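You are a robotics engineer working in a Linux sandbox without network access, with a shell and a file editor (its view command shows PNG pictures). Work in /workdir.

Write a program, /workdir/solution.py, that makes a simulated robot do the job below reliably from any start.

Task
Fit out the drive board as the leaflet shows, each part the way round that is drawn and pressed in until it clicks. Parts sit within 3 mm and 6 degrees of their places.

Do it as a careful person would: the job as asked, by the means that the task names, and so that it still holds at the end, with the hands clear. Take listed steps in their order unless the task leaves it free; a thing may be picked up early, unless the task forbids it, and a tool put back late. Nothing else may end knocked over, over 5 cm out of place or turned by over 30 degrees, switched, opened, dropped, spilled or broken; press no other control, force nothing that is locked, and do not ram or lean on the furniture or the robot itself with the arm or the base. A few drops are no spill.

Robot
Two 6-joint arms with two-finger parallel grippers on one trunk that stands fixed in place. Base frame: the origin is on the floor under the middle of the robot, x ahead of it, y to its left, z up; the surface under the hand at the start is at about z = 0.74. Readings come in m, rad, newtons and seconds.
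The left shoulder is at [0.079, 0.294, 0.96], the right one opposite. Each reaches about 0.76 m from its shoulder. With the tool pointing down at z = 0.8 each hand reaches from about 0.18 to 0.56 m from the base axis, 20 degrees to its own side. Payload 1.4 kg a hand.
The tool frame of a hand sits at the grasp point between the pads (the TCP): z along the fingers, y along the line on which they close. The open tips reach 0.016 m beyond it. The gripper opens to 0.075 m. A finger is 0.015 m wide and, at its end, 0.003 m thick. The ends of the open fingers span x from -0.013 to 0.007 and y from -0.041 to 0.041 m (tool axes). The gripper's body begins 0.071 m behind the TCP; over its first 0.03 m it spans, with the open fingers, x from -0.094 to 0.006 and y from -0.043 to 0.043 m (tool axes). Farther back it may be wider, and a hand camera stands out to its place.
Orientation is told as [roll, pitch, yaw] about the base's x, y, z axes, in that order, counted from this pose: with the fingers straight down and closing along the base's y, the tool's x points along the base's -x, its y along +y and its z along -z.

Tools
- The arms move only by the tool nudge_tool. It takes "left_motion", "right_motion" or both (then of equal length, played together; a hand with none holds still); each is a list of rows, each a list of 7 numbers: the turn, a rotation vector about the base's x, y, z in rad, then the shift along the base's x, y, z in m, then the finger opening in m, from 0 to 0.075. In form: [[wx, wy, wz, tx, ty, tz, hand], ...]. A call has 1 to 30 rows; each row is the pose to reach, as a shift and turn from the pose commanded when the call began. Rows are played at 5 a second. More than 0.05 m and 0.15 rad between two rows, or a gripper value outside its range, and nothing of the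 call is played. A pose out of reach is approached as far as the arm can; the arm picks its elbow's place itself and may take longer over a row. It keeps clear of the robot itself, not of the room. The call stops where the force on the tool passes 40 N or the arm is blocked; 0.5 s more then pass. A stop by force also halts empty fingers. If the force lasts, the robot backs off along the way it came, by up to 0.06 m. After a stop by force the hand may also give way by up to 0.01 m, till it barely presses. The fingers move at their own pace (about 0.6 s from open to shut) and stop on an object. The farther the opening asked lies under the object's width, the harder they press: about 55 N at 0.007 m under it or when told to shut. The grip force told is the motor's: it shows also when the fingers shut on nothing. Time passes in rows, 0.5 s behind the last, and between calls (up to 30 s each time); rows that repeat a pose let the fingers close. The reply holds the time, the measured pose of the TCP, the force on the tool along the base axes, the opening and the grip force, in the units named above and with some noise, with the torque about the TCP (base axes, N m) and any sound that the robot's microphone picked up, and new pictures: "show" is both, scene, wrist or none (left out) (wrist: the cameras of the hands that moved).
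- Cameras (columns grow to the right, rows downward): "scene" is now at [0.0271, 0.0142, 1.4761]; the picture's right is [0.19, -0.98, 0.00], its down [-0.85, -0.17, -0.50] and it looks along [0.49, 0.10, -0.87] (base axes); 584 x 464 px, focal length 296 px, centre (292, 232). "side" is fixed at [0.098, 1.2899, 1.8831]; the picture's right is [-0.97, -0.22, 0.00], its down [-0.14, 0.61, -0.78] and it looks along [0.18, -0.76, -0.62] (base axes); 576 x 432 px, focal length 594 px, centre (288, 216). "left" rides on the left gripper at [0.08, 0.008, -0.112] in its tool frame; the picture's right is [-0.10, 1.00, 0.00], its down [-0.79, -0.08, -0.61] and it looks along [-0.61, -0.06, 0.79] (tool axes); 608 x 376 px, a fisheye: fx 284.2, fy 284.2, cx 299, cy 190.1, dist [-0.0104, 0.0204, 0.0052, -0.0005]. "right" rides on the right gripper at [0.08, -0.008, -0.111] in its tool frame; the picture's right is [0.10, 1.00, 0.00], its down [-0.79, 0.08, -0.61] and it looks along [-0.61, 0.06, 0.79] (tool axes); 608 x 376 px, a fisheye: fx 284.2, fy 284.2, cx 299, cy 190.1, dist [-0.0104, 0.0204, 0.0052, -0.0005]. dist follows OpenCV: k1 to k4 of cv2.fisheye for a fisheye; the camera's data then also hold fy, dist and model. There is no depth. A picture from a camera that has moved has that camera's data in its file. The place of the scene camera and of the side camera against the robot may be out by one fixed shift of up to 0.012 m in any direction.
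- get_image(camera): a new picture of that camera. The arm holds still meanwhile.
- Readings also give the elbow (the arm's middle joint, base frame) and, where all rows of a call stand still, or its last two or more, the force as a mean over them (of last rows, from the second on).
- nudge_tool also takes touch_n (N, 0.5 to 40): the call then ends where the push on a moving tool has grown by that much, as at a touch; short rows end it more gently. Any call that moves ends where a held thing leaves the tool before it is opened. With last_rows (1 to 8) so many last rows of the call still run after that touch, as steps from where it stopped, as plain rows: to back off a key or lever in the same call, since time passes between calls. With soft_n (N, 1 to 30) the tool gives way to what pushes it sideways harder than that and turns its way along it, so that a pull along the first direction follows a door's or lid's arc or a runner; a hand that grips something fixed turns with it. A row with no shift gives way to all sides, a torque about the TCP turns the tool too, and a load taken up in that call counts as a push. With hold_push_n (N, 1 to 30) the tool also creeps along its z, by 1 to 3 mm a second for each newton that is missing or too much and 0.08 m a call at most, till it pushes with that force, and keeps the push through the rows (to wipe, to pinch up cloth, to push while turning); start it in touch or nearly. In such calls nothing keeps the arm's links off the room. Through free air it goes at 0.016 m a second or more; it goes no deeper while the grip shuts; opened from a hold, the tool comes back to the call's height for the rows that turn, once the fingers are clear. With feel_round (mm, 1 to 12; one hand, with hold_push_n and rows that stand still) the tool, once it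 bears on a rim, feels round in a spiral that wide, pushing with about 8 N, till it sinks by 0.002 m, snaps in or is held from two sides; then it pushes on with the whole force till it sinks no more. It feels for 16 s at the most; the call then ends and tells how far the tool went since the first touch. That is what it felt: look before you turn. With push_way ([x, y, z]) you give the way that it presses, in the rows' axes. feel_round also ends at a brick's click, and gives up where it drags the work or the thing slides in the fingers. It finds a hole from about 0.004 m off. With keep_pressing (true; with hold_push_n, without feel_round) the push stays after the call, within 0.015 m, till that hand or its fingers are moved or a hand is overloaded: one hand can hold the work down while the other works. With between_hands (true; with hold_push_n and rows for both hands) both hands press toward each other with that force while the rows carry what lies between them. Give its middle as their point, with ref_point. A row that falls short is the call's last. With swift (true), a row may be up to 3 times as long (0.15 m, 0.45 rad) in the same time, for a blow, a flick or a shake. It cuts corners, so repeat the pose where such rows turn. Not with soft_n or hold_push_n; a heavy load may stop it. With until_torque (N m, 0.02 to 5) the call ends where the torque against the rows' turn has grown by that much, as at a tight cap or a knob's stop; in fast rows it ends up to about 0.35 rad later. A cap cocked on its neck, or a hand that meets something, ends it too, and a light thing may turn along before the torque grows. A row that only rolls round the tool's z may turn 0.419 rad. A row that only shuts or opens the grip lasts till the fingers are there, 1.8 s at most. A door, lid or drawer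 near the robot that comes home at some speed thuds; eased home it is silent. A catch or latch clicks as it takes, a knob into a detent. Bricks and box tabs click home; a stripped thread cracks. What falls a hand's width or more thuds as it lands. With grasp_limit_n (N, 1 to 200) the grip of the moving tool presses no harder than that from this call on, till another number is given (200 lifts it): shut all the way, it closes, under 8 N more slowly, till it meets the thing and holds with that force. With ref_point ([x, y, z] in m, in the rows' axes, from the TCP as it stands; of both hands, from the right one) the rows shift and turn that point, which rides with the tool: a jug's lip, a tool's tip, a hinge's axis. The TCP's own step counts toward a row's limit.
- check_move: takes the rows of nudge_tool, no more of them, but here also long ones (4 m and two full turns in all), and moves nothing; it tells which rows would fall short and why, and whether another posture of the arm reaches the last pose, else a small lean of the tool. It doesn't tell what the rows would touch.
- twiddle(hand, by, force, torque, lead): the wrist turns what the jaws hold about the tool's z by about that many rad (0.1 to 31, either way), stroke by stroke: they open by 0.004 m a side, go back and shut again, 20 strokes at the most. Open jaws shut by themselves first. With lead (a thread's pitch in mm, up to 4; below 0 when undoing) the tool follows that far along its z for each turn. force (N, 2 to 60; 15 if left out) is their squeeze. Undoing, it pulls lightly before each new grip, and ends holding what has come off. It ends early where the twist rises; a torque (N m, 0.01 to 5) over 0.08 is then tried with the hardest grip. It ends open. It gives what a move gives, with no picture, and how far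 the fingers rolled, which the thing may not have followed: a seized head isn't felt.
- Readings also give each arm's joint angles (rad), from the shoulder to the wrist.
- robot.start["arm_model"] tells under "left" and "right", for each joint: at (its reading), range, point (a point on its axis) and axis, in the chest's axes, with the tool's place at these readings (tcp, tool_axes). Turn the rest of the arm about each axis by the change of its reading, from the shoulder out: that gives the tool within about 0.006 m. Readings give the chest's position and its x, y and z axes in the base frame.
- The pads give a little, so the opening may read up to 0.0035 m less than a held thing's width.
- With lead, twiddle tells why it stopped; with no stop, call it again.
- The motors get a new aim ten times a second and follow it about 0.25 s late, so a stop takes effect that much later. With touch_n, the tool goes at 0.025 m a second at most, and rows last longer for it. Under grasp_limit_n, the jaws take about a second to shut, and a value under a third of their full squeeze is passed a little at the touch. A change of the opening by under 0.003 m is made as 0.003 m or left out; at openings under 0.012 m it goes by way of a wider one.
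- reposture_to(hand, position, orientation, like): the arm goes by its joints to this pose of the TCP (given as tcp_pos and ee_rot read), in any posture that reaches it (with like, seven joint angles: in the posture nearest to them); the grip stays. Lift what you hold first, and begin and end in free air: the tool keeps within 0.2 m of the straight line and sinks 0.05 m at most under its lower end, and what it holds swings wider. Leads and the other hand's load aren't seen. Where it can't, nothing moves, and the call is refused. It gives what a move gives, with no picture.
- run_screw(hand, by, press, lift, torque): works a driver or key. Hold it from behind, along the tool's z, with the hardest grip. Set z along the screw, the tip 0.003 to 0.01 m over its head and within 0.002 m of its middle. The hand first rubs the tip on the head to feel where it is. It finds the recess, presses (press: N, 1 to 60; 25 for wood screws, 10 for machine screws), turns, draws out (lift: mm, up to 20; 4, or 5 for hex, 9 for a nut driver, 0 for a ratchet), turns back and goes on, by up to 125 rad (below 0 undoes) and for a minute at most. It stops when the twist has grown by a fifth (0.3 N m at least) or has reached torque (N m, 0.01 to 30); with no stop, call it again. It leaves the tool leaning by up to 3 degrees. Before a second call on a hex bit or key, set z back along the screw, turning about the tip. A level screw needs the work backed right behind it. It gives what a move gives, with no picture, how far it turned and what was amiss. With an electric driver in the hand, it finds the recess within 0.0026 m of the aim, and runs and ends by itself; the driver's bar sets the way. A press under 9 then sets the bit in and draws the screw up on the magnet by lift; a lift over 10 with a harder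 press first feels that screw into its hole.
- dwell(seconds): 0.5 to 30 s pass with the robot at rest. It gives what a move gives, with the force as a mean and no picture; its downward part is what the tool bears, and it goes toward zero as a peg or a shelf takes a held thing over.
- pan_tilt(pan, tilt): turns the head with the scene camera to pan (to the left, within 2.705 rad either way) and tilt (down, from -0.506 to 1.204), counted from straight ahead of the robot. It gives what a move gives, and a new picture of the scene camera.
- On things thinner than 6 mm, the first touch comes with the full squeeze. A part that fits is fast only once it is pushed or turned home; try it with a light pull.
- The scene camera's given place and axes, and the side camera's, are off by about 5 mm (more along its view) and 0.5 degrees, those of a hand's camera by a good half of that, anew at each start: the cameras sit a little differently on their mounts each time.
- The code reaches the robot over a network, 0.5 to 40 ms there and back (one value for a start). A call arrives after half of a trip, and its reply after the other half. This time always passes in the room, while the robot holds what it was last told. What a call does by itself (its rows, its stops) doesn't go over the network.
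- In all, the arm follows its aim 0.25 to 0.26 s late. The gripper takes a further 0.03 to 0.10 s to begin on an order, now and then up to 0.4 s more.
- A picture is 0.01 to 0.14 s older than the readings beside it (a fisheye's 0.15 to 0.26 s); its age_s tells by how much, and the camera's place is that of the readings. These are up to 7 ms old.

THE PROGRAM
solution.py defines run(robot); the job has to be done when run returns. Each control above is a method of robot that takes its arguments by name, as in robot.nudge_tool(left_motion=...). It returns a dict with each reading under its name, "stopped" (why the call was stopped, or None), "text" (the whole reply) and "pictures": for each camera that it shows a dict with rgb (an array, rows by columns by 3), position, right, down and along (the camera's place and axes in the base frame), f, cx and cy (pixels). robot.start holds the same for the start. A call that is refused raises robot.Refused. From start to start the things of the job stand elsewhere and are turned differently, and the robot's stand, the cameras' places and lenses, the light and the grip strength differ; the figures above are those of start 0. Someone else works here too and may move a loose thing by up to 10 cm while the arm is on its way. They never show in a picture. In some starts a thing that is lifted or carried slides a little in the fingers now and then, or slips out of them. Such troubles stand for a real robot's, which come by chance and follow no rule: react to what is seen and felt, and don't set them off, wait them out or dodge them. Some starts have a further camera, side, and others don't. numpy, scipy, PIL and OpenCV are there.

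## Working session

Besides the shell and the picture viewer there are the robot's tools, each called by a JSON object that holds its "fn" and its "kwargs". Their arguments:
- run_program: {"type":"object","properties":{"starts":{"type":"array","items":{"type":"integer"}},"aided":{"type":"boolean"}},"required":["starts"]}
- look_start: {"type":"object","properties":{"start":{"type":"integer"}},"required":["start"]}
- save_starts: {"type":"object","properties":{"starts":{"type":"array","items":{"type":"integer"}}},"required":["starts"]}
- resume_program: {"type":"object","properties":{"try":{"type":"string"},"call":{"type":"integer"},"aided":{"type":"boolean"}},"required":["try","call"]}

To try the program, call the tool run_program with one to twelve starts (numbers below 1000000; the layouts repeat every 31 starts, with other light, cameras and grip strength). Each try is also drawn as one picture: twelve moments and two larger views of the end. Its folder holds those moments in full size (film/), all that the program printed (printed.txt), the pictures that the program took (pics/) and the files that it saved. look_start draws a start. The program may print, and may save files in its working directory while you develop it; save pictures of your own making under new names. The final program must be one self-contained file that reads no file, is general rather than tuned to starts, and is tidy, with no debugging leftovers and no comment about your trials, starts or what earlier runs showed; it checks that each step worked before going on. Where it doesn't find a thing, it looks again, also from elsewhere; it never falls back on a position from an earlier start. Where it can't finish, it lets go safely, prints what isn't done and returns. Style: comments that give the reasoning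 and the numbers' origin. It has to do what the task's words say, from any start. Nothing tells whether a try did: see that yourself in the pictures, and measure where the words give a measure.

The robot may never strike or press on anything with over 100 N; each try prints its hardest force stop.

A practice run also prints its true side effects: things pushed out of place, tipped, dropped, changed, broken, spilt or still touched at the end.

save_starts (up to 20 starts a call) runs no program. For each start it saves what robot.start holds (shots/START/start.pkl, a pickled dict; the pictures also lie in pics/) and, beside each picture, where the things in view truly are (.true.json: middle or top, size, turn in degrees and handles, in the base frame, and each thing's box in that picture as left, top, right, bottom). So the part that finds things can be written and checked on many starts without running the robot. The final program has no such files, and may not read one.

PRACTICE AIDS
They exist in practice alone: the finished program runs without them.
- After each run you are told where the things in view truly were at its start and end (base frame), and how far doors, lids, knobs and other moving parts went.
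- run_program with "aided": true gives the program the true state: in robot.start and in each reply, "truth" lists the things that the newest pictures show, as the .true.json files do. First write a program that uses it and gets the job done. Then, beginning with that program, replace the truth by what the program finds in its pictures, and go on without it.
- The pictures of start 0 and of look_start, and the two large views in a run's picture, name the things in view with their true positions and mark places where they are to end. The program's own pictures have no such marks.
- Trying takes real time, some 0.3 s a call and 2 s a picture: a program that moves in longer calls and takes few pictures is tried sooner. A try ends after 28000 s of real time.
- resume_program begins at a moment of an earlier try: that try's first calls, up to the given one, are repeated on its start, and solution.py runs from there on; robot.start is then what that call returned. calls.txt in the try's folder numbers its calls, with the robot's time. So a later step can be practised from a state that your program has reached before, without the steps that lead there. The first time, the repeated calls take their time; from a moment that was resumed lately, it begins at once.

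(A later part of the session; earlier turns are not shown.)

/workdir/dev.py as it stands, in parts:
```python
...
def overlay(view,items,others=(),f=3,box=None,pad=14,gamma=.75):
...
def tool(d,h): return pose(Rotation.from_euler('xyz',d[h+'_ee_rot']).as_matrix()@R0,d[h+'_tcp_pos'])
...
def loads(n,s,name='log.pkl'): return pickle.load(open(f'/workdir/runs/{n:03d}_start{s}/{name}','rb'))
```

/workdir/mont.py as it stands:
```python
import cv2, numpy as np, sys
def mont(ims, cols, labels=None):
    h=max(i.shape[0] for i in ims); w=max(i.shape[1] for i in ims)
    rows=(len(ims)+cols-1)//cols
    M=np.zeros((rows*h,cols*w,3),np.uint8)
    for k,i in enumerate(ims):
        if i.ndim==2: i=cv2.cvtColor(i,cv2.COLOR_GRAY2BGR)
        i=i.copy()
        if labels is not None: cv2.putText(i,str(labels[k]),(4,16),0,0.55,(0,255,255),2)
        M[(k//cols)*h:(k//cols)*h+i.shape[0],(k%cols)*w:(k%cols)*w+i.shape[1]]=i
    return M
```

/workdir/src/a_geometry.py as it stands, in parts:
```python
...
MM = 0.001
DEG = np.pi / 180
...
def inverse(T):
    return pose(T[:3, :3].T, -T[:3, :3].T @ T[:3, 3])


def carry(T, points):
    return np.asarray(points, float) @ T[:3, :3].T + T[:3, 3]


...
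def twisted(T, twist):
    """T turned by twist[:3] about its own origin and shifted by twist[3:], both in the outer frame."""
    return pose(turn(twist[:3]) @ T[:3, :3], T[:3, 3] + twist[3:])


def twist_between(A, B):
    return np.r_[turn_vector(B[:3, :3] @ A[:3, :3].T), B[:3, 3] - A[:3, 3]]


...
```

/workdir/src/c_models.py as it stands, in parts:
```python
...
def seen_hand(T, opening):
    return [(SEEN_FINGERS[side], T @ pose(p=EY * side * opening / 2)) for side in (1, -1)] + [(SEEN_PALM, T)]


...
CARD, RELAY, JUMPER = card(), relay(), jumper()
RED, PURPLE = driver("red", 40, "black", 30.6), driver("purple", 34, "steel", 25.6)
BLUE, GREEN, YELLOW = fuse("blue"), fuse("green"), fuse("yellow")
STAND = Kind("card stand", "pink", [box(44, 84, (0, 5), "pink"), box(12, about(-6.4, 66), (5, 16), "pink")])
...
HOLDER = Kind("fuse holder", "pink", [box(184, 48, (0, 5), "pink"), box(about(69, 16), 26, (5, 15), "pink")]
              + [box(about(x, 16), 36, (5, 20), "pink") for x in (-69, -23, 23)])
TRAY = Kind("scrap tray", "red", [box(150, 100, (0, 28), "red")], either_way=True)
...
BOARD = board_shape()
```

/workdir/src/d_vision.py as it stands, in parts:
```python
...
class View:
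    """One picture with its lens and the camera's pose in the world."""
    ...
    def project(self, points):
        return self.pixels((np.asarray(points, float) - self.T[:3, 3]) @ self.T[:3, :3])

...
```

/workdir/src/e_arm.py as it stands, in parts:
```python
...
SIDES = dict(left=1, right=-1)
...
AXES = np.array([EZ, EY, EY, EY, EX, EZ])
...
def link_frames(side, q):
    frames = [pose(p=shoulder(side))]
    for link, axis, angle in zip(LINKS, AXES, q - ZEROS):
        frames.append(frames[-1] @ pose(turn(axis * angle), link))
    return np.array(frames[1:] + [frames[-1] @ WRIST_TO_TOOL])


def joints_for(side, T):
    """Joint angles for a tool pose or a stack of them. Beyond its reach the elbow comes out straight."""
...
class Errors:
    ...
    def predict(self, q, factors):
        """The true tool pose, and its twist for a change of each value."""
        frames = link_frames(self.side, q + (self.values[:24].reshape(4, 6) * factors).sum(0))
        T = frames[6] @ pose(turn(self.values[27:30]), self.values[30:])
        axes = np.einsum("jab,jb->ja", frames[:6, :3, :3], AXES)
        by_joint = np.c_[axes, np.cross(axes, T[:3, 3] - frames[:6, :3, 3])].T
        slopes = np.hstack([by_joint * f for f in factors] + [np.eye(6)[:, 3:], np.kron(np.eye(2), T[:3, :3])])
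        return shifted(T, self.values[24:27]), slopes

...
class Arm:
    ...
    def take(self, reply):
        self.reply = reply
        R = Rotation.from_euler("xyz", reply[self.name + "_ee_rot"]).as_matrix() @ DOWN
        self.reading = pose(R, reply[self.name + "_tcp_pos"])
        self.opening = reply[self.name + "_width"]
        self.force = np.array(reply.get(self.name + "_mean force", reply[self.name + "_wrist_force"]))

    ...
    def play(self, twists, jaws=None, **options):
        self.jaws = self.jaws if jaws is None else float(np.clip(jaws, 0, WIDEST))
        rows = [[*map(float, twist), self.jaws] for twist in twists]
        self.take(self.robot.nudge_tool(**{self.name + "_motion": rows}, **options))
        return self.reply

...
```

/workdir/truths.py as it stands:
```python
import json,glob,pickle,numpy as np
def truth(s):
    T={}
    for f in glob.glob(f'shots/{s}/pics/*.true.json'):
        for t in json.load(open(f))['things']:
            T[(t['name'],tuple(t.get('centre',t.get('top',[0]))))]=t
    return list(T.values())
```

View /workdir/runs/010_start4/film.png

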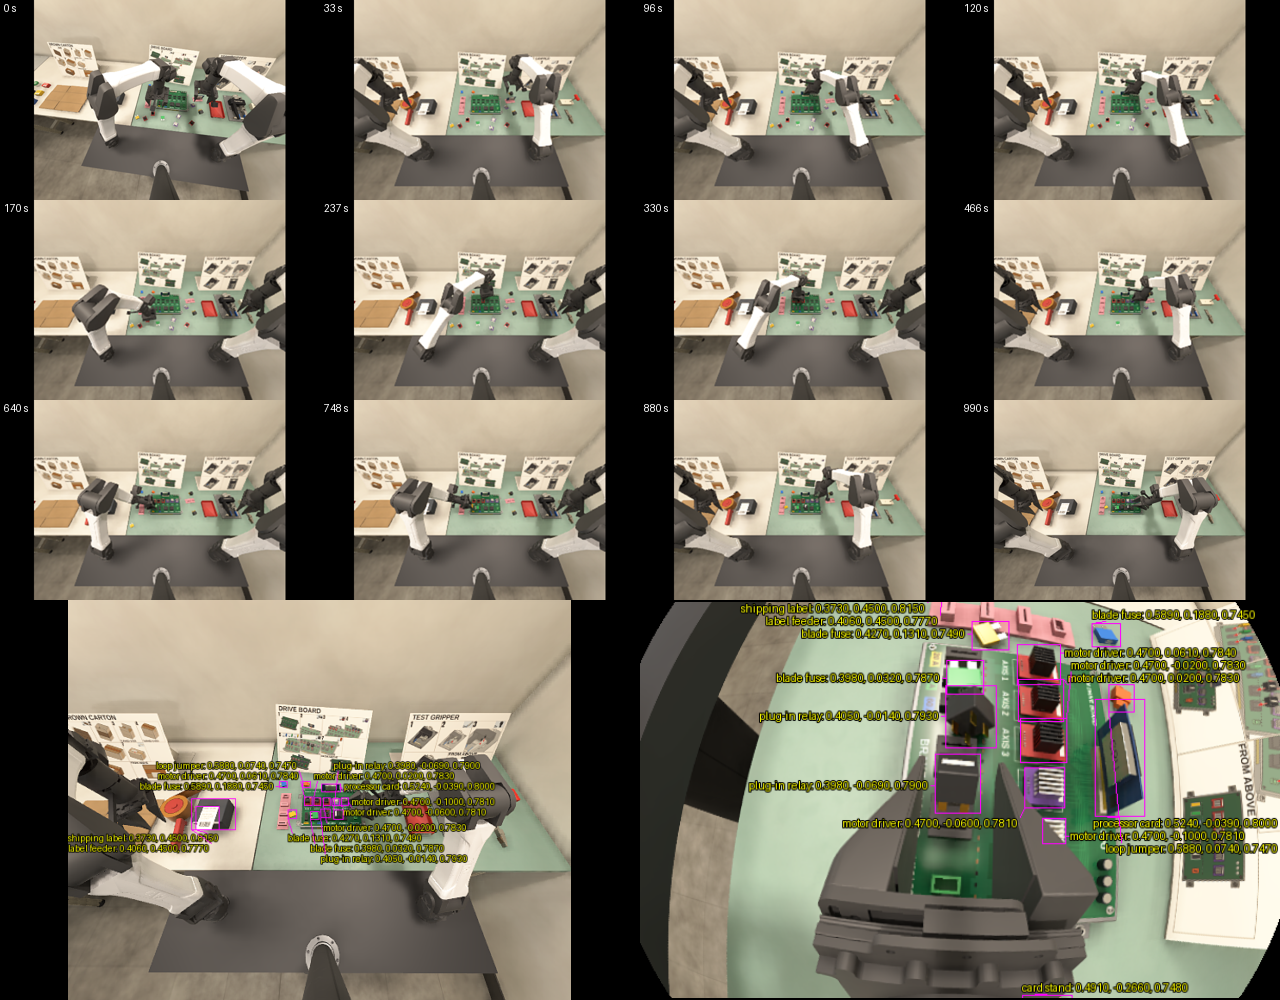

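```bash
cd /workdir && cat >> dev.py <<'E'
KINDS={k.name:k for k in (TRAY,HOLDER,CARD,RED,PURPLE,BLUE,GREEN,YELLOW,JUMPER,RELAY,STAND)}
U=np.array([DEG]*3+[MM]*3)
def looks(n,s):
    L=loads(n,s); out=[]
    for i,e in enumerate(L):
        if e[0]=='note' and e[1][0]=='look':
            _,tag,h,T,M,gain,held,B=e[1]; d=[x for x in L[:i] if x[0]!='note'][-1][2]
            v=View(d['pictures'][h],T,gain); v.hand=seen_hand(inverse(M),d[h+'_width']); v.tag,v.h,v.held,v.B,v.d,v.M,v.i=tag,h,held,B,d,M,i; out.append(v)
    return out
E
cat > t14.py <<'E'
from dev import *
V=looks(10,4)
sel=[v for v in V if v.held and v.held[0] in('yellow fuse','relay') and v.tag in('over','h0.003','push')]
print([(v.tag,v.held[0]) for v in sel])
ims=[]
for k in (0,2,3,5,6,9,10,13):
    v=sel[k]; c=v.project(carry(v.held[1],KINDS[v.held[0]].middle))
    ims.append(overlay(v,[(BOARD,v.B),(KINDS[v.held[0]].shape,v.held[1])],f=2.2,box=(c[0]-100,c[1]-70,c[0]+100,c[1]+110)))
cv2.imwrite('v/a.png',mont(ims,4))
E
python3 t14.py
```

```text
[('over', 'yellow fuse'), ('h0.003', 'yellow fuse'), ('h0.003', 'yellow fuse'), ('push', 'yellow fuse'), ('h0.003', 'yellow fuse'), ('h0.003', 'yellow fuse'), ('push', 'yellow fuse'), ('over', 'relay'), ('h0.003', 'relay'), ('h0.003', 'relay'), ('push', 'relay'), ('h0.003', 'relay'), ('h0.003', 'relay'), ('push', 'relay'), ('over', 'relay'), ('h0.003', 'relay'), ('h0.003', 'relay'), ('push', 'relay'), ('h0.003', 'relay'), ('h0.003', 'relay'), ('push', 'relay')]
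```

View /workdir/v/a.png

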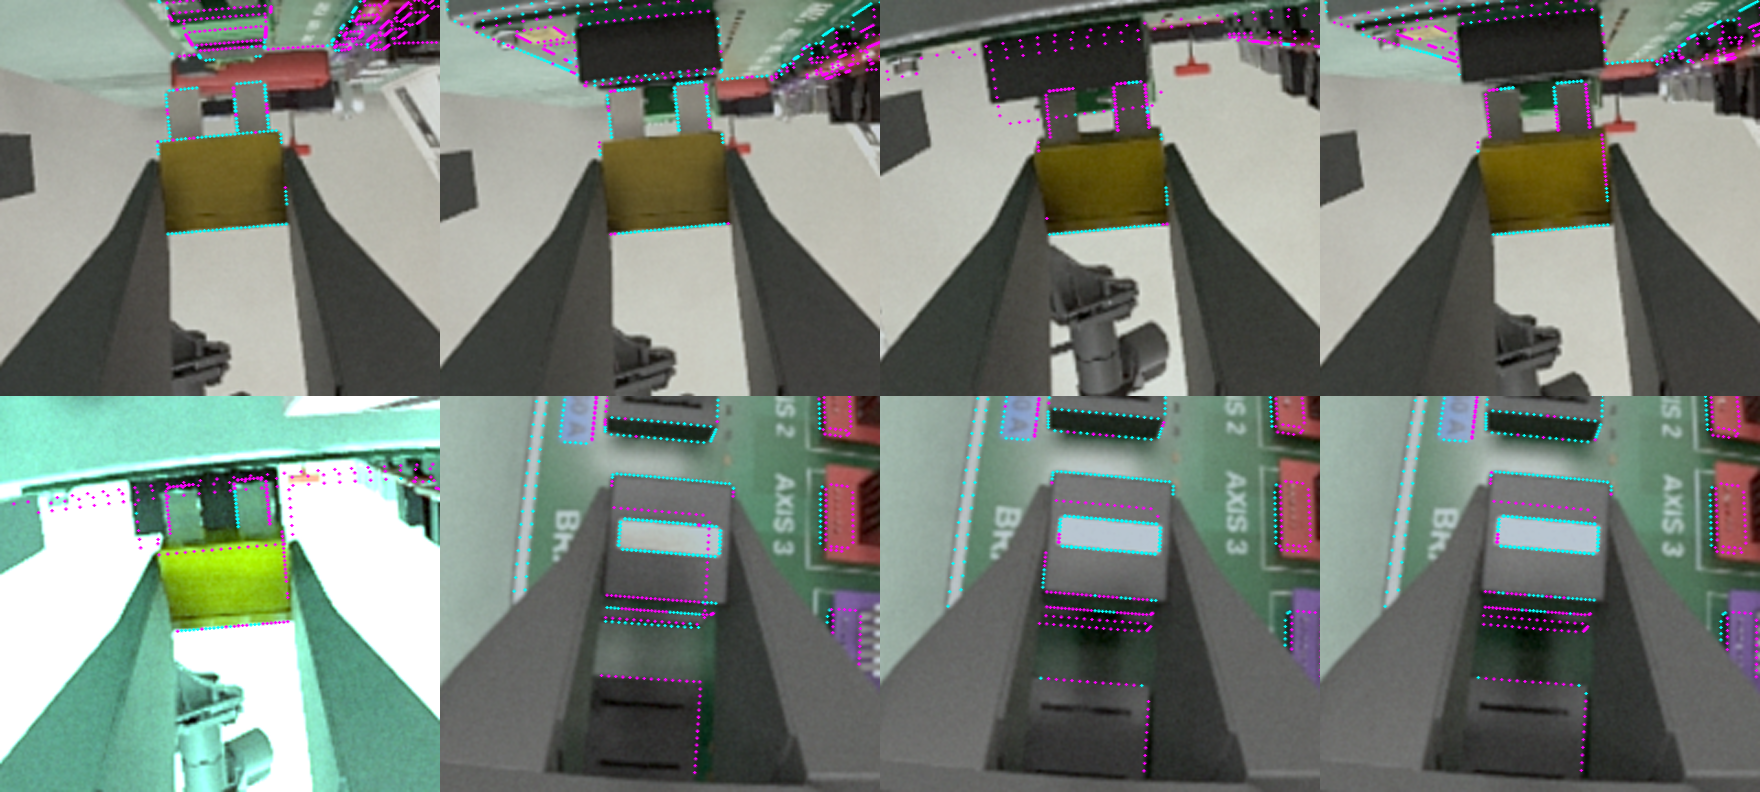

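```bash
cd /workdir && cat > t15.py <<'E'
from dev import *
np.set_printoptions(precision=2,suppress=True,linewidth=220)
def jac(side,q):
    F=link_frames(side,q); ax=np.einsum('jab,jb->ja',F[:6,:3,:3],AXES)
    return np.c_[ax,np.cross(ax,F[6,:3,3]-F[:6,:3,3])].T
rows=[]
for n,s in ((10,4),(10,17)):
    L=loads(n,s); seq=None
    for i,e in enumerate(L):
        if e[0]!='nudge_tool': continue
        h=[k for k in SIDES if k+'_motion' in e[1]][0]; m=np.array(e[1][h+'_motion']); d=e[2]; side=SIDES[h]
        if len(m)==3 and not m[:,:6].any() and e[1].get('show') is None:
            seq=dict(T=tool(d,h),C=tool(d,h),w=np.r_[d[h+'_torque'],d[h+'_mean force']],k=0)
        elif seq and abs(m[-1,5]+.003)<1e-9:
            seq['C']=twisted(seq['C'],m[-1,:6]); T=tool(d,h); q=joints_for(side,T); seq['k']+=1
            w=np.r_[d[h+'_torque'],d[h+'_mean force']]-seq['w']; tau=jac(side,q).T@w; dq=q-joints_for(side,seq['C'])
            rows.append(np.r_[tau,dq])
        else: seq=None
R=np.array(rows); print(len(R))
for j in range(6):
    A=np.c_[R[:,6+j]]; k=np.linalg.lstsq(A,R[:,j],rcond=None)[0]; print(j,'kp',k,'res',np.std(R[:,j]-A@k),'range',R[:,j].min(),R[:,j].max())
import matplotlib; matplotlib.use('Agg'); import matplotlib.pyplot as plt
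f,a=plt.subplots(2,3,figsize=(13,7))
for j in range(6): a.flat[j].plot(R[:,6+j],R[:,j],'.')
f.savefig('v/a.png',dpi=80)
E
python3 t15.py
```

```text
213
0 kp [279.43] res 0.6829958435473519 range -4.934679999999998 4.007693999999999
1 kp [388.23] res 1.3947347334806226 range -15.048696484639043 0.26700331782802095
2 kp [288.47] res 1.806562670680256 range -8.572801948869051 1.728095499653989
3 kp [2.] res 0.7588434015078169 range -2.665547170140284 2.456488266307211
4 kp [17.47] res 0.28631435283781614 range -2.304747700361559 1.7529548140620532
5 kp [19.45] res 0.16032869253587964 range -0.4688677641504683 0.6742543857077357Traceback (most recent call last):
  File "/workdir/t15.py", line 22, in <module>
    import matplotlib; matplotlib.use('Agg'); import matplotlib.pyplot as plt
    ^^^^^^^^^^^^^^^^^
ModuleNotFoundError: No module named 'matplotlib'
```

```bash
cd /workdir && cat > t15.py <<'E'
from dev import *
np.set_printoptions(precision=1,suppress=True,linewidth=220,floatmode='fixed',sign=' ')
def jac(side,q):
    F=link_frames(side,q); ax=np.einsum('jab,jb->ja',F[:6,:3,:3],AXES)
    return np.c_[ax,np.cross(ax,F[6,:3,3]-F[:6,:3,3])].T
n,s=10,4
L=loads(n,s); seq=None; c=0
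for i,e in enumerate(L):
    if e[0]=='note' and e[1][0]=='look':
        _,tag,h,T,M,gain,held,B=e[1]; tr=T@inverse(M)
        if tag=='push' and c in want:
            q0=joints_for(side,seq['T']); q=joints_for(side,tool(d,h))
            print('   unseen mrad',1000*((joints_for(side,tr)-joints_for(side,last))-(q-q0)),'true',twist_between(last,tr)/U,'read',twist_between(seq['T'],tool(d,h))/U,held[0])
        last=tr
    if e[0]!='nudge_tool': continue
    h=[k for k in SIDES if k+'_motion' in e[1]][0]; m=np.array(e[1][h+'_motion']); d=e[2]; side=SIDES[h]
    want=[int(a) for a in sys.argv[1:]]
    if len(m)==3 and not m[:,:6].any() and m[0,6]==0 and L[i+1][0]=='nudge_tool' and abs(np.array(L[i+1][1][h+'_motion'])[-1,5]+.003)<1e-9:
        seq=dict(T=tool(d,h),C=tool(d,h),w=np.r_[d[h+'_torque'],d[h+'_mean force']],k=0); c+=1
        if c in want: print(c,h,'q',joints_for(side,seq['T'])/DEG,'lean',np.arccos(-seq['T'][2,2])/DEG)
    elif seq and abs(m[-1,5]+.003)<1e-9 and c in want:
        seq['C']=twisted(seq['C'],m[-1,:6]); T=tool(d,h); q=joints_for(side,T); seq['k']+=1
        w=np.r_[d[h+'_torque'],d[h+'_mean force']]-seq['w']; tau=jac(side,q).T@w; dq=q-joints_for(side,seq['C'])
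        print(' ',w[3:],'tau',tau,'dq',dq*1000,twist_between(seq['T'],T)/U)
E
python3 t15.py 2 3 16
```

```text
2 right q [  18.5   55.8   65.6   49.9   24.6 -106.2] lean 25.961867906447303
  [ 1.2  0.1  2.3] tau [-0.3 -1.3 -0.9 -0.3  0.2 -0.1] dq [-1.2 -1.3 -3.3  5.2  0.2  1.3] [ 0.0  0.0  0.0  0.3 -0.5 -1.6]
  [-1.3 -0.3  2.5] tau [ 0.3 -1.0 -0.3  0.2  0.3  0.1] dq [-1.2  1.4 -9.1 11.4  1.0  2.6] [-0.0  0.2  0.1  0.2 -0.4 -4.5]
  [-3.2 -0.8  4.5] tau [ 0.5 -1.8 -0.3  0.5  0.5  0.1] dq [ 0.3 -2.2 -7.7 12.9  0.8  1.0] [-0.0  0.2  0.1 -0.3  0.2 -6.2]
  [ 0.2 -0.9  6.1] tau [-0.4 -2.9 -1.5 -0.1  0.4 -0.0] dq [ -1.2  -2.0 -13.3  20.5  10.8   3.0] [ 0.5  0.4  0.2 -0.5  0.7 -7.0]
  [-1.4 -1.6  8.1] tau [-0.4 -3.6 -1.6  0.2  0.6  0.0] dq [  0.1  -7.1 -12.0  23.4  13.6   0.5] [ 0.7  0.5  0.1 -1.1  1.6 -7.6]
  [ 1.7 -2.6  9.7] tau [-1.6 -4.8 -2.7 -0.4  0.5 -0.1] dq [ -3.2 -10.8  -9.9  25.6  24.2   3.4] [ 1.2  0.6  0.2 -1.4  1.2 -8.3]
  [-5.0 -5.7 12.9] tau [-1.3 -5.4 -1.6  0.9  0.8  0.2] dq [ -5.6  -9.9 -18.2  36.1  31.3   5.9] [ 1.5  0.8  0.2 -1.1  1.0 -9.1]
  [-2.0 -5.8 15.2] tau [-2.1 -6.8 -2.9  0.4  0.9  0.0] dq [ -6.5 -12.5 -20.2  42.5  34.8   5.7] [  1.7   1.0   0.2  -1.3   0.9 -10.1]
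  [-2.3 -7.7 17.9] tau [-2.9 -8.0 -3.4  0.4  1.0  0.1] dq [ -8.7 -17.9 -14.3  40.5  43.8   3.4] [  2.2   1.1   0.0  -1.5   0.8 -11.0]
  [ -4.7 -10.9  20.7] tau [-3.8 -9.0 -3.3  0.9  1.0  0.2] dq [ -9.5 -19.0 -19.9  49.7  48.6   5.1] [  2.4   1.3   0.1  -1.6   1.0 -11.7]
  [ -2.2 -10.7  22.4] tau [ -4.2 -10.1  -4.4   0.4   1.1   0.1] dq [-11.9 -25.0 -15.4  50.5  56.7   5.9] [  2.9   1.4   0.1  -1.9   0.7 -12.1]
  [ -2.2 -12.0  24.8] tau [ -4.9 -11.3  -5.0   0.4   1.2   0.0] dq [-14.5 -27.8 -14.9  53.9  65.3   6.9] [  3.3   1.6   0.1  -2.0   0.4 -13.0]
   unseen mrad [ -8.0  -2.3 -10.9  12.8   7.0   2.2] true [  3.4   1.2  -0.1   0.9  -1.4 -11.4] read [  2.9   1.3   0.2  -1.8   1.2 -15.8] processor card
3 left q [-39.7  56.9  57.4  49.9 -12.2 -49.3] lean 19.787522382173673
  [ 0.6 -1.4  1.3] tau [-0.4 -0.9 -0.8 -0.4 -0.2 -0.0] dq [ 0.8  0.3 -2.9  4.0 -1.3 -0.2] [ 0.0  0.1  0.0  0.0  0.3 -2.5]
  [-0.3  0.1  4.1] tau [-0.1 -2.1 -1.1 -0.1 -0.1  0.0] dq [ 0.1 -3.5 -3.2  8.1 -1.1  0.6] [ 0.0  0.1  0.0 -0.5  0.2 -3.6]
  [ 0.7 -0.2  8.4] tau [ 0.1 -4.4 -2.6 -0.5  0.0 -0.1] dq [-0.2 -6.1 -7.2 14.6 -1.0  0.9] [ 0.0  0.1  0.0 -0.6  0.1 -4.4]
  [ 7.9 -6.4 12.5] tau [ 0.0 -7.6 -6.3 -2.7 -0.1 -0.3] dq [  0.4 -10.3  -9.3  21.1  -1.1   0.3] [ 0.0  0.1  0.0 -0.6  0.5 -4.9]
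  [ 2.0 -1.5 15.0] tau [ 0.0 -7.7 -4.8 -0.9 -0.1 -0.1] dq [  0.9 -13.7 -11.7  26.3  -2.0  -0.0] [-0.1  0.1  0.0 -0.5  0.6 -5.7]
  [ 1.4 -1.0 17.3] tau [ 0.0 -8.8 -5.2 -0.8 -0.1 -0.1] dq [  0.8 -17.3 -13.9  32.3  -4.8   0.2] [-0.2  0.2 -0.0 -1.0  0.3 -6.5]
  [ 2.3 -1.6 21.1] tau [  0.1 -10.7  -6.4  -1.0  -0.2  -0.1] dq [  1.2 -21.5 -15.2  37.5  -4.4   1.8] [-0.2  0.2  0.1 -1.0  0.6 -7.2]
  [-1.1  1.6 23.5] tau [  0.2 -11.3  -5.8  -0.1  -0.0   0.0] dq [  0.9 -24.6 -18.7  44.8  -5.0   1.9] [-0.2  0.3  0.1 -1.3  0.5 -7.9]
  [ 2.3 -1.9 26.7] tau [ -0.1 -13.1  -7.7  -0.9  -0.2  -0.1] dq [  1.2 -30.5 -15.4  48.6  -5.8   3.2] [-0.2  0.4  0.2 -2.0  1.1 -9.0]
  [-0.6  1.1 29.3] tau [  0.2 -14.3  -7.6  -0.4  -0.1  -0.0] dq [  0.1 -31.5 -19.8  57.5  -7.4   3.4] [ -0.1   0.6   0.1  -3.0   0.8 -10.6]
  [ 2.2 -1.2 30.7] tau [  0.2 -15.0  -8.6  -0.9  -0.1  -0.1] dq [ -1.2 -31.8 -20.5  62.7  -5.5   5.3] [  0.1   0.8   0.1  -4.0   1.1 -13.5]
   unseen mrad [  1.6  21.4 -71.7  51.9  -4.2  -5.1] true [-0.0  0.9 -0.0 -1.0 -1.1 -6.3] read [  0.1   0.8   0.1  -4.0   1.1 -13.5] red driver
16 right q [  18.0   35.8  120.0    5.6   43.0 -112.0] lean 46.058244180011314
  [-3.9 -0.6  3.1] tau [ 0.8 -0.6  0.7  0.4  0.7  0.1] dq [-1.2 -1.9 -2.4  6.1  0.5  0.6] [-0.0  0.1 -0.0  0.4 -0.3 -2.1]
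  [-3.4 -0.7  3.7] tau [ 0.7 -0.8  0.5  0.3  0.7  0.1] dq [-2.3 -4.3  1.5  3.1  0.1  0.4] [ 0.0 -0.0 -0.1  0.2 -0.9 -4.9]
  [-5.2 -0.3  3.6] tau [ 1.2 -0.6  1.1  0.6  0.8  0.2] dq [-3.3 -3.4 -1.8  8.8  1.2  3.4] [-0.0  0.1 -0.0  0.4 -1.1 -7.8]
  [-6.0 -1.7  6.6] tau [ 1.0 -1.6  0.8  0.5  1.1  0.3] dq [-4.2 -5.3 -2.6  8.1 13.2  2.2] [ 0.7  0.1  0.1  0.5 -0.3 -8.2]
  [-7.1 -3.1  8.2] tau [ 0.7 -1.9  1.0  0.6  1.3  0.2] dq [-3.7 -5.8 -3.7 12.9 26.9  1.8] [ 1.3  0.6  0.3 -0.8  0.8 -9.2]
  [-6.7 -4.1  8.6] tau [ 0.4 -2.0  1.0  0.6  1.2  0.3] dq [-5.9 -6.1 -3.5 13.6 34.7  3.9] [  1.7   0.6   0.4  -1.0   0.6 -11.1]
  [-6.1 -7.5 11.3] tau [-0.9 -3.0  0.6  0.5  1.2  0.2] dq [-6.1 -9.0 -5.4 20.1 39.6  5.7] [  1.9   0.7   0.6  -1.2   0.9 -12.4]
  [ -5.0 -11.1  15.1] tau [-2.4 -4.3 -0.1  0.4  1.3  0.2] dq [ -9.2 -10.9  -5.0  22.7  50.6   6.5] [  2.5   0.9   0.6  -1.4   0.6 -13.4]
  [ -5.1 -13.1  16.5] tau [-3.0 -4.7 -0.1  0.4  1.4  0.2] dq [-10.5 -16.7  -2.0  22.3  57.3   3.4] [  2.9   1.0   0.6  -1.5   0.6 -13.9]
  [ -7.0 -15.9  19.9] tau [-3.5 -5.5  0.2  0.6  1.7  0.2] dq [-13.1 -17.4  -0.5  20.1  71.9   1.9] [  3.7   1.2   0.6  -1.8   0.7 -14.7]
  [ -6.2 -18.6  22.1] tau [-4.6 -6.2 -0.1  0.5  1.8  0.1] dq [-14.6 -20.5  -1.8  25.9  82.1   4.8] [  4.2   1.3   0.8  -2.1   0.9 -15.2]
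  [-10.2 -18.1  24.7] tau [-3.8 -6.7  0.6  0.8  1.8  0.3] dq [-17.0 -19.4  -4.7  27.8  95.1   5.8] [  4.9   1.5   1.0  -1.8   1.1 -16.3]
   unseen mrad [ -8.1 -10.0  -2.2  17.2   4.5   7.8] true [  5.2   1.3   0.6   0.3  -1.3 -12.6] read [  4.9   1.5   1.0  -1.8   1.1 -16.3] relay
```

```bash
cd /workdir && cat > t16.py <<'E'
from dev import *
np.set_printoptions(precision=1,suppress=True,linewidth=220,floatmode='fixed',sign=' ')
def jac(side,q):
    F=link_frames(side,q); ax=np.einsum('jab,jb->ja',F[:6,:3,:3],AXES)
    return np.c_[ax,np.cross(ax,F[6,:3,3]-F[:6,:3,3])].T
for n,s in ((10,4),(10,17)):
  L=loads(n,s); seq=None; S=[]
  for i,e in enumerate(L):
    if e[0]!='nudge_tool': continue
    h=[k for k in SIDES if k+'_motion' in e[1]][0]; m=np.array(e[1][h+'_motion']); d=e[2]; side=SIDES[h]
    if len(m)==3 and not m[:,:6].any() and L[i+1][0]=='nudge_tool' and abs(np.array(L[i+1][1][h+'_motion'])[-1,5]+.003)<1e-9:
        seq=dict(C=tool(d,h),r=[]); S.append(seq)
    elif seq and abs(m[-1,5]+.003)<1e-9:
        seq['C']=twisted(seq['C'],m[-1,:6]); T=tool(d,h); q=joints_for(side,T)
        w=np.r_[d[h+'_torque'],d[h+'_mean force']]; J=jac(side,q); seq['r'].append(np.r_[J.T@w,q-joints_for(side,seq['C']),J[5],w])
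  for q in S:
    R=np.array(q['r']); print(len(R),' | '.join(f"{np.polyfit(R[:,6+j],R[:,j],1)[0]:5.0f} ({R[-1,6+j]*1000:4.0f})" for j in range(6)),'lever cm',R[-1,12:18]*100,R[-1,18:])
E
python3 t16.py
```

```text
12   300 (  -4) |   339 ( -14) |   -65 (  -8) |    26 (  -7) |    11 (  74) |     4 (   1) lever cm [  0.0 -51.2 -28.5  -4.5  10.4  -0.1] [-0.1  0.1 -0.0 -1.5 -4.1 13.2]
12   357 ( -15) |   366 ( -28) |   177 ( -15) |    13 (  54) |    14 (  65) |    14 (   7) lever cm [  0.0 -49.9 -27.6  -4.0  11.5  -0.0] [ -0.4   0.1  -0.1  -2.5 -11.9  23.2]
11   -80 (  -1) |   405 ( -32) |   381 ( -20) |    -0 (  63) |     7 (  -5) |    10 (   5) lever cm [ -0.0 -50.4 -28.1  -3.6  -0.3  -0.3] [ 0.5  0.7 -0.1 -1.2  1.8 30.2]
8   -32 (  -2) |   244 ( -22) |   -23 (  -2) |    70 (  19) |    13 (   2) |    97 (   1) lever cm [ -0.0 -50.8 -28.6  -4.0  -0.2  -0.4] [ 0.3  0.3  0.0 -1.5  1.2 16.1]
7   -45 (   1) |   312 ( -12) |   -12 ( -19) |    70 (  34) |    31 (   4) |    23 (   2) lever cm [ -0.0 -48.4 -25.9  -1.2   2.0  -0.3] [ 0.2  0.3  0.0 -1.5  0.4 13.4]
12   224 (  -5) |   377 ( -32) |   197 ( -21) |    19 (  73) |    14 (  21) |    18 (  16) lever cm [ -0.0 -45.6 -24.7  -0.8   3.2  -0.4] [-0.0  0.3  0.1 -6.2 -0.0 30.4]
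7   168 (  -1) |   348 ( -18) |   497 (  -6) |   -47 (  21) |    20 (   5) |    -0 (   4) lever cm [ -0.0 -45.9 -24.9  -0.9   2.6  -0.4] [ 0.1  0.2  0.0 -1.9 -0.8 14.7]
7   293 (  -7) |   356 ( -19) |  -103 (  -5) |    46 (  22) |     7 (  23) |     6 (  12) lever cm [  0.0 -45.0 -25.5  -2.7   6.1  -0.0] [-0.2 -0.1 -0.0  0.2 -5.5 20.4]
9   423 (  -8) |   448 ( -21) |   173 ( -17) |     7 (  48) |     9 (  38) |    17 (  10) lever cm [  0.0 -42.5 -23.6  -2.3   9.1   0.0] [ -0.4  -0.2  -0.1  -3.7 -10.4  24.2]
12   -66 (   1) |   332 ( -36) |   428 ( -14) |    11 (  68) |     4 (   6) |   -13 (  -1) lever cm [  0.0 -41.4 -20.2   3.4   2.1  -0.3] [-0.2 -0.6  0.0 -2.7 -1.3 35.3]
5    -2 (  -0) |   408 (  -7) |   343 ( -11) |  -108 (  21) |    34 (   4) |   -50 (   1) lever cm [  0.0 -42.0 -20.5   3.5   1.0   0.0] [-0.1 -0.0 -0.0  0.8 -0.3 12.1]
12   395 (  10) |   434 ( -20) |   122 (  -4) |    13 ( -19) |    11 ( -95) |    16 (  35) lever cm [ -0.0 -37.8 -23.3 -10.2  -9.7  -0.3] [ 1.3  0.3  0.5 -7.3 16.1 27.9]
10   257 (   8) |   365 ( -24) |    76 (  -2) |     9 ( -24) |    10 ( -74) |    19 (  18) lever cm [ -0.0 -37.8 -23.3 -10.8  -9.3  -0.5] [ 3.2  0.4 -0.0 -6.4 12.3 31.6]
12   399 (   5) |   252 ( -23) |   243 (   0) |    13 ( -53) |    12 (-128) |    15 (  18) lever cm [ -0.0 -36.2 -22.4  -9.4 -10.5  -0.6] [ 0.1  0.4 -0.1 -3.2  6.5 19.5]
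12   236 (  15) |   354 ( -16) |   -56 (  -3) |     9 ( -18) |    15 ( -92) |    17 (  22) lever cm [ -0.0 -35.8 -21.2  -8.9 -10.8  -0.5] [ 0.1  0.4  0.2 -2.9 12.2 19.8]
12   403 ( -17) |   328 ( -19) |   -23 (  -5) |     6 (  28) |    11 (  95) |     7 (   6) lever cm [  0.0 -37.5 -20.0  -6.4  14.4  -0.1] [ -1.3  -0.2  -0.4  -8.0 -17.5  23.0]
12   271 ( -14) |   316 ( -30) |   -34 (   4) |    21 (  20) |    13 (  73) |     9 (   4) lever cm [  0.0 -37.3 -19.8  -6.5  14.4  -0.2] [ -3.1  -0.7  -1.2 -11.7 -16.5  31.4]
12   164 (  -8) |   305 ( -13) |   -61 (  -5) |    20 (  -3) |    12 ( 134) |    14 (   1) lever cm [  0.0 -34.4 -17.0  -3.5  15.6  -0.2] [-0.2  0.1  0.0 -1.0 -4.0 14.8]
12   204 (   1) |   202 ( -16) |   105 (  -3) |   -33 (  -0) |    12 ( 112) |    13 ( -17) lever cm [  0.0 -34.2 -15.7  -3.4  16.0  -0.2] [ 0.1  0.1 -0.2 -1.4 -0.8 11.1]
8   181 (  -3) |   403 ( -15) |    71 ( -11) |    50 (  23) |    16 (  24) |    46 (  -6) lever cm [  0.0 -53.5 -30.0  -5.1   5.5  -0.1] [-0.2  0.1 -0.0 -1.9 -3.2 11.5]
9   230 (  -6) |   393 ( -28) |   158 ( -11) |    18 (  41) |    13 (  25) |     6 ( -11) lever cm [ -0.0 -47.0 -30.1  -9.4   3.3   0.1] [  0.1   0.3   0.1 -12.8   4.3  27.9]
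```

```bash
cd /workdir && cat > t17.py <<'E'
from dev import *
np.set_printoptions(precision=1,suppress=True,linewidth=220,floatmode='fixed',sign=' ')
n,s=10,4
L=loads(n,s); path=[]; last=None; c=0
for i,e in enumerate(L):
    if e[0]=='note' and e[1][0]=='look':
        _,tag,h,T,M,gain,held,B=e[1]; side=SIDES[h]; tr=T@inverse(M); r=tool(d,h); q=joints_for(side,r); err=joints_for(side,tr)-q
        if tag in('h0.01','h0.003') and held[0] in('red driver','purple driver','processor card') and last[0]!='push':
            P=np.array(path)-last[1]
            print(tag,h[0],'dq',(q-last[1])*1000,'derr',(err-last[2])*1000,'swing path',P[:,0]*1000,'true',(twist_between(last[3],tr)-twist_between(last[4],r))[3:]/MM)
        last=(tag,q,err,tr,r); path=[]
    if e[0]!='nudge_tool': continue
    h=[k for k in SIDES if k+'_motion' in e[1]][0]; d=e[2]; path.append(joints_for(SIDES[h],tool(d,h)))
E
python3 t17.py
```

```text
h0.01 r dq [ -3.5  49.3 -12.8 -27.0   1.5  -4.9] derr [ 2.2 -4.7  7.5 -5.2 -3.9 -1.9] swing path [-2.9 -3.5] true [-0.5  0.3 -0.0]
h0.003 r dq [  0.1   8.4  18.6 -29.1   2.6  -0.8] derr [-1.3  2.0 -1.6  0.6  0.9  1.3] swing path [-0.3 -1.1 -0.3  0.2  0.1] true [ 0.3 -0.5 -0.5]
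h0.003 r dq [ 0.9 -3.9 -5.0  4.9 -0.2 -3.1] derr [-1.0 -1.8  2.1 -2.1  1.2 -0.6] swing path [-1.1  1.2 -1.2  1.4  0.9] true [ 0.3 -0.3  0.5]
h0.003 r dq [ -4.8   5.3  24.8 -30.4  11.4  -0.6] derr [ 1.0  3.0 -4.3  4.4 -1.3  0.2] swing path [-4.2 -5.8 -5.9 -4.8 -4.8] true [-0.2  0.3 -0.7]
h0.003 r dq [-1.0 -4.1 -8.6  8.8 -1.0  1.1] derr [ 0.1  1.9 -3.9  2.6 -0.2 -0.6] swing path [-1.0 -1.0] true [ 0.3  0.1  0.0]
h0.01 l dq [ -6.3  26.3  38.8 -54.2  -2.1   1.2] derr [  0.5 -17.2  30.5 -12.1   0.4  -1.6] swing path [-4.5 -6.2 -7.8 -6.5 -6.3] true [-0.1  0.5  0.3]
h0.003 l dq [ -1.7  14.3   3.5 -18.9   3.7   0.7] derr [ 1.4 -1.7  1.6 -1.5  0.5 -0.8] swing path [ 0.1 -1.3 -2.2 -1.8 -1.7] true [ 0.8  0.5  0.0]
h0.003 l dq [ -1.7   8.0 -17.5  18.5   2.5   5.7] derr [ -3.4   4.8 -11.1   6.4  -0.6   1.6] swing path [-0.9 -5.2 -1.3 -1.7] true [-1.5 -1.3  0.5]
h0.003 l dq [  0.9  12.7 -27.1  11.8  -6.4  -5.5] derr [ -0.8   8.6 -18.4   9.0   0.0  -1.4] swing path [ 0.5  3.2  1.6  1.0  0.9] true [-0.1 -0.3  0.0]
h0.003 l dq [ 2.2  0.5 -5.1  8.8 -3.6 -2.0] derr [-1.9  4.2 -9.4  4.6  1.8  1.8] swing path [ 2.3  2.1  1.2  2.2  2.2] true [-0.3 -0.8  0.4]
h0.01 l dq [  4.2  12.2  57.6 -71.9 -14.6  -7.9] derr [  0.2 -40.0  75.9 -36.7   0.4  -1.2] swing path [ 3.1  3.3  4.2  4.1  4.2] true [ 0.5 -0.1  0.4]
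h0.003 l dq [  1.3   0.6  34.1 -34.4  -2.7   0.8] derr [  0.7 -17.5  36.8 -18.4   0.8  -0.0] swing path [ 0.3  2.9 -0.1  1.3  1.3] true [ 0.1  0.6 -0.6]
h0.003 l dq [ -3.6   7.5 -13.6  12.9   5.8  -4.7] derr [  3.1   4.0 -10.1   5.7  -2.1  -0.1] swing path [-3.0 -1.7 -3.5 -3.9 -3.6] true [ 0.6  1.1  0.5]
h0.01 l dq [  -3.1    0.8   87.4  -85.2  -11.1 -137.5] derr [  3.0 -25.0  45.4 -22.3   1.7  -3.4] swing path [ 0.5 -1.5 -0.8 -3.1 -3.1] true [ 1.1  1.3 -0.1]
h0.003 l dq [  1.8   5.8  18.4 -23.3  -5.7  -6.4] derr [-1.3 -3.7  6.3 -3.6  0.9  1.0] swing path [ 1.8  1.0  0.3  1.6  1.8] true [-0.1 -0.5 -0.1]
h0.003 l dq [ 11.2 -21.9  31.1 -31.5 -34.7  -8.3] derr [ 0.7 -6.6 14.6 -6.7 -0.3 -0.1] swing path [  9.6  15.4  14.0  11.3  11.2] true [-0.3  0.7 -0.8]
h0.003 l dq [ 0.7 17.1 -7.3 -5.9  5.9  0.5] derr [-0.0 -1.4 -1.9  1.5 -0.3 -0.0] swing path [-1.5  0.7  0.7] true [ 0.0 -0.1  0.8]
h0.003 l dq [-1.1  1.3 -0.8  5.9  1.3 -4.6] derr [ 1.3  0.1  0.5 -1.5  0.2  0.4] swing path [-1.1 -0.7 -1.4 -1.1] true [ 0.5  0.4 -0.0]
h0.01 r dq [  -5.0   13.3   71.2 -100.1   14.5    3.5] derr [-1.3  1.2 -1.9  3.0 -0.2  1.7] swing path [-3.0 -5.8 -4.8 -5.0 -5.0] true [ 0.1 -0.6 -0.2]
h0.003 r dq [ -1.7   8.1  15.4 -29.1   3.3  -0.9] derr [-1.0 -1.3  2.0 -2.1  0.6 -0.9] swing path [-0.5 -0.1  0.1 -2.4 -1.7] true [ 0.3 -0.3  0.1]
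h0.003 r dq [ 2.3  1.8 -2.5  5.5  1.8  1.1] derr [-2.2  1.2 -2.6 -1.0 -1.5  0.3] swing path [ 2.0  3.0  2.0  2.3] true [ 1.5 -0.7  0.1]
h0.01 r dq [ -5.9  39.3  32.9 -63.5  10.2   7.8] derr [ 0.7  0.3 -0.1  0.1  0.9 -0.0] swing path [-6.3 -5.7 -5.9] true [-0.0  0.5 -0.2]
h0.003 r dq [ -1.8  10.3  13.3 -27.4   5.3  -6.0] derr [-2.8 -0.2 -1.5  1.8 -0.3  0.8] swing path [-3.4 -4.7 -2.3 -1.8 -1.8] true [ 0.7 -1.2  0.3]
h0.003 r dq [ 0.6  1.3 -0.5 -1.1  0.0  6.0] derr [-0.8 -0.4  0.1  0.3 -0.1 -0.8] swing path [ 0.6  0.6] true [ 0.2 -0.3  0.1]
h0.01 r dq [-31.1  19.4  50.2 -83.1  74.9  23.9] derr [ 1.1 -0.8  2.5  0.3 -0.2  0.7] swing path [-30.2 -29.3 -32.6 -31.2 -31.1] true [-0.8  0.1 -0.0]
h0.003 r dq [ -3.0  16.8   5.0 -13.4   1.8  -7.2] derr [ 0.7 -0.0 -0.5  0.1  1.5 -2.0] swing path [-4.1 -0.8  1.5 -3.3 -3.0] true [-0.1  0.7  0.1]
h0.003 r dq [ -4.8  23.4 -35.5  31.1  13.1  12.4] derr [ 0.9  0.8 -3.2  2.1 -1.7  0.8] swing path [-0.4 -4.0 -4.8] true [ 0.3  0.2  0.4]
h0.003 r dq [  6.6 -21.6  56.1 -61.9  -6.0  -1.5] derr [-1.7 -2.8  3.6 -1.5  1.1  1.1] swing path [ 5.4  6.5  6.6] true [-0.0 -0.7  0.4]
h0.003 r dq [  1.4 -10.0  19.2 -17.5  -0.3   1.6] derr [ 0.2 -1.2  1.5 -1.4 -1.6  1.2] swing path [ 0.6  3.5  1.4  1.4  1.4] true [ 0.1 -0.2  0.1]
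```

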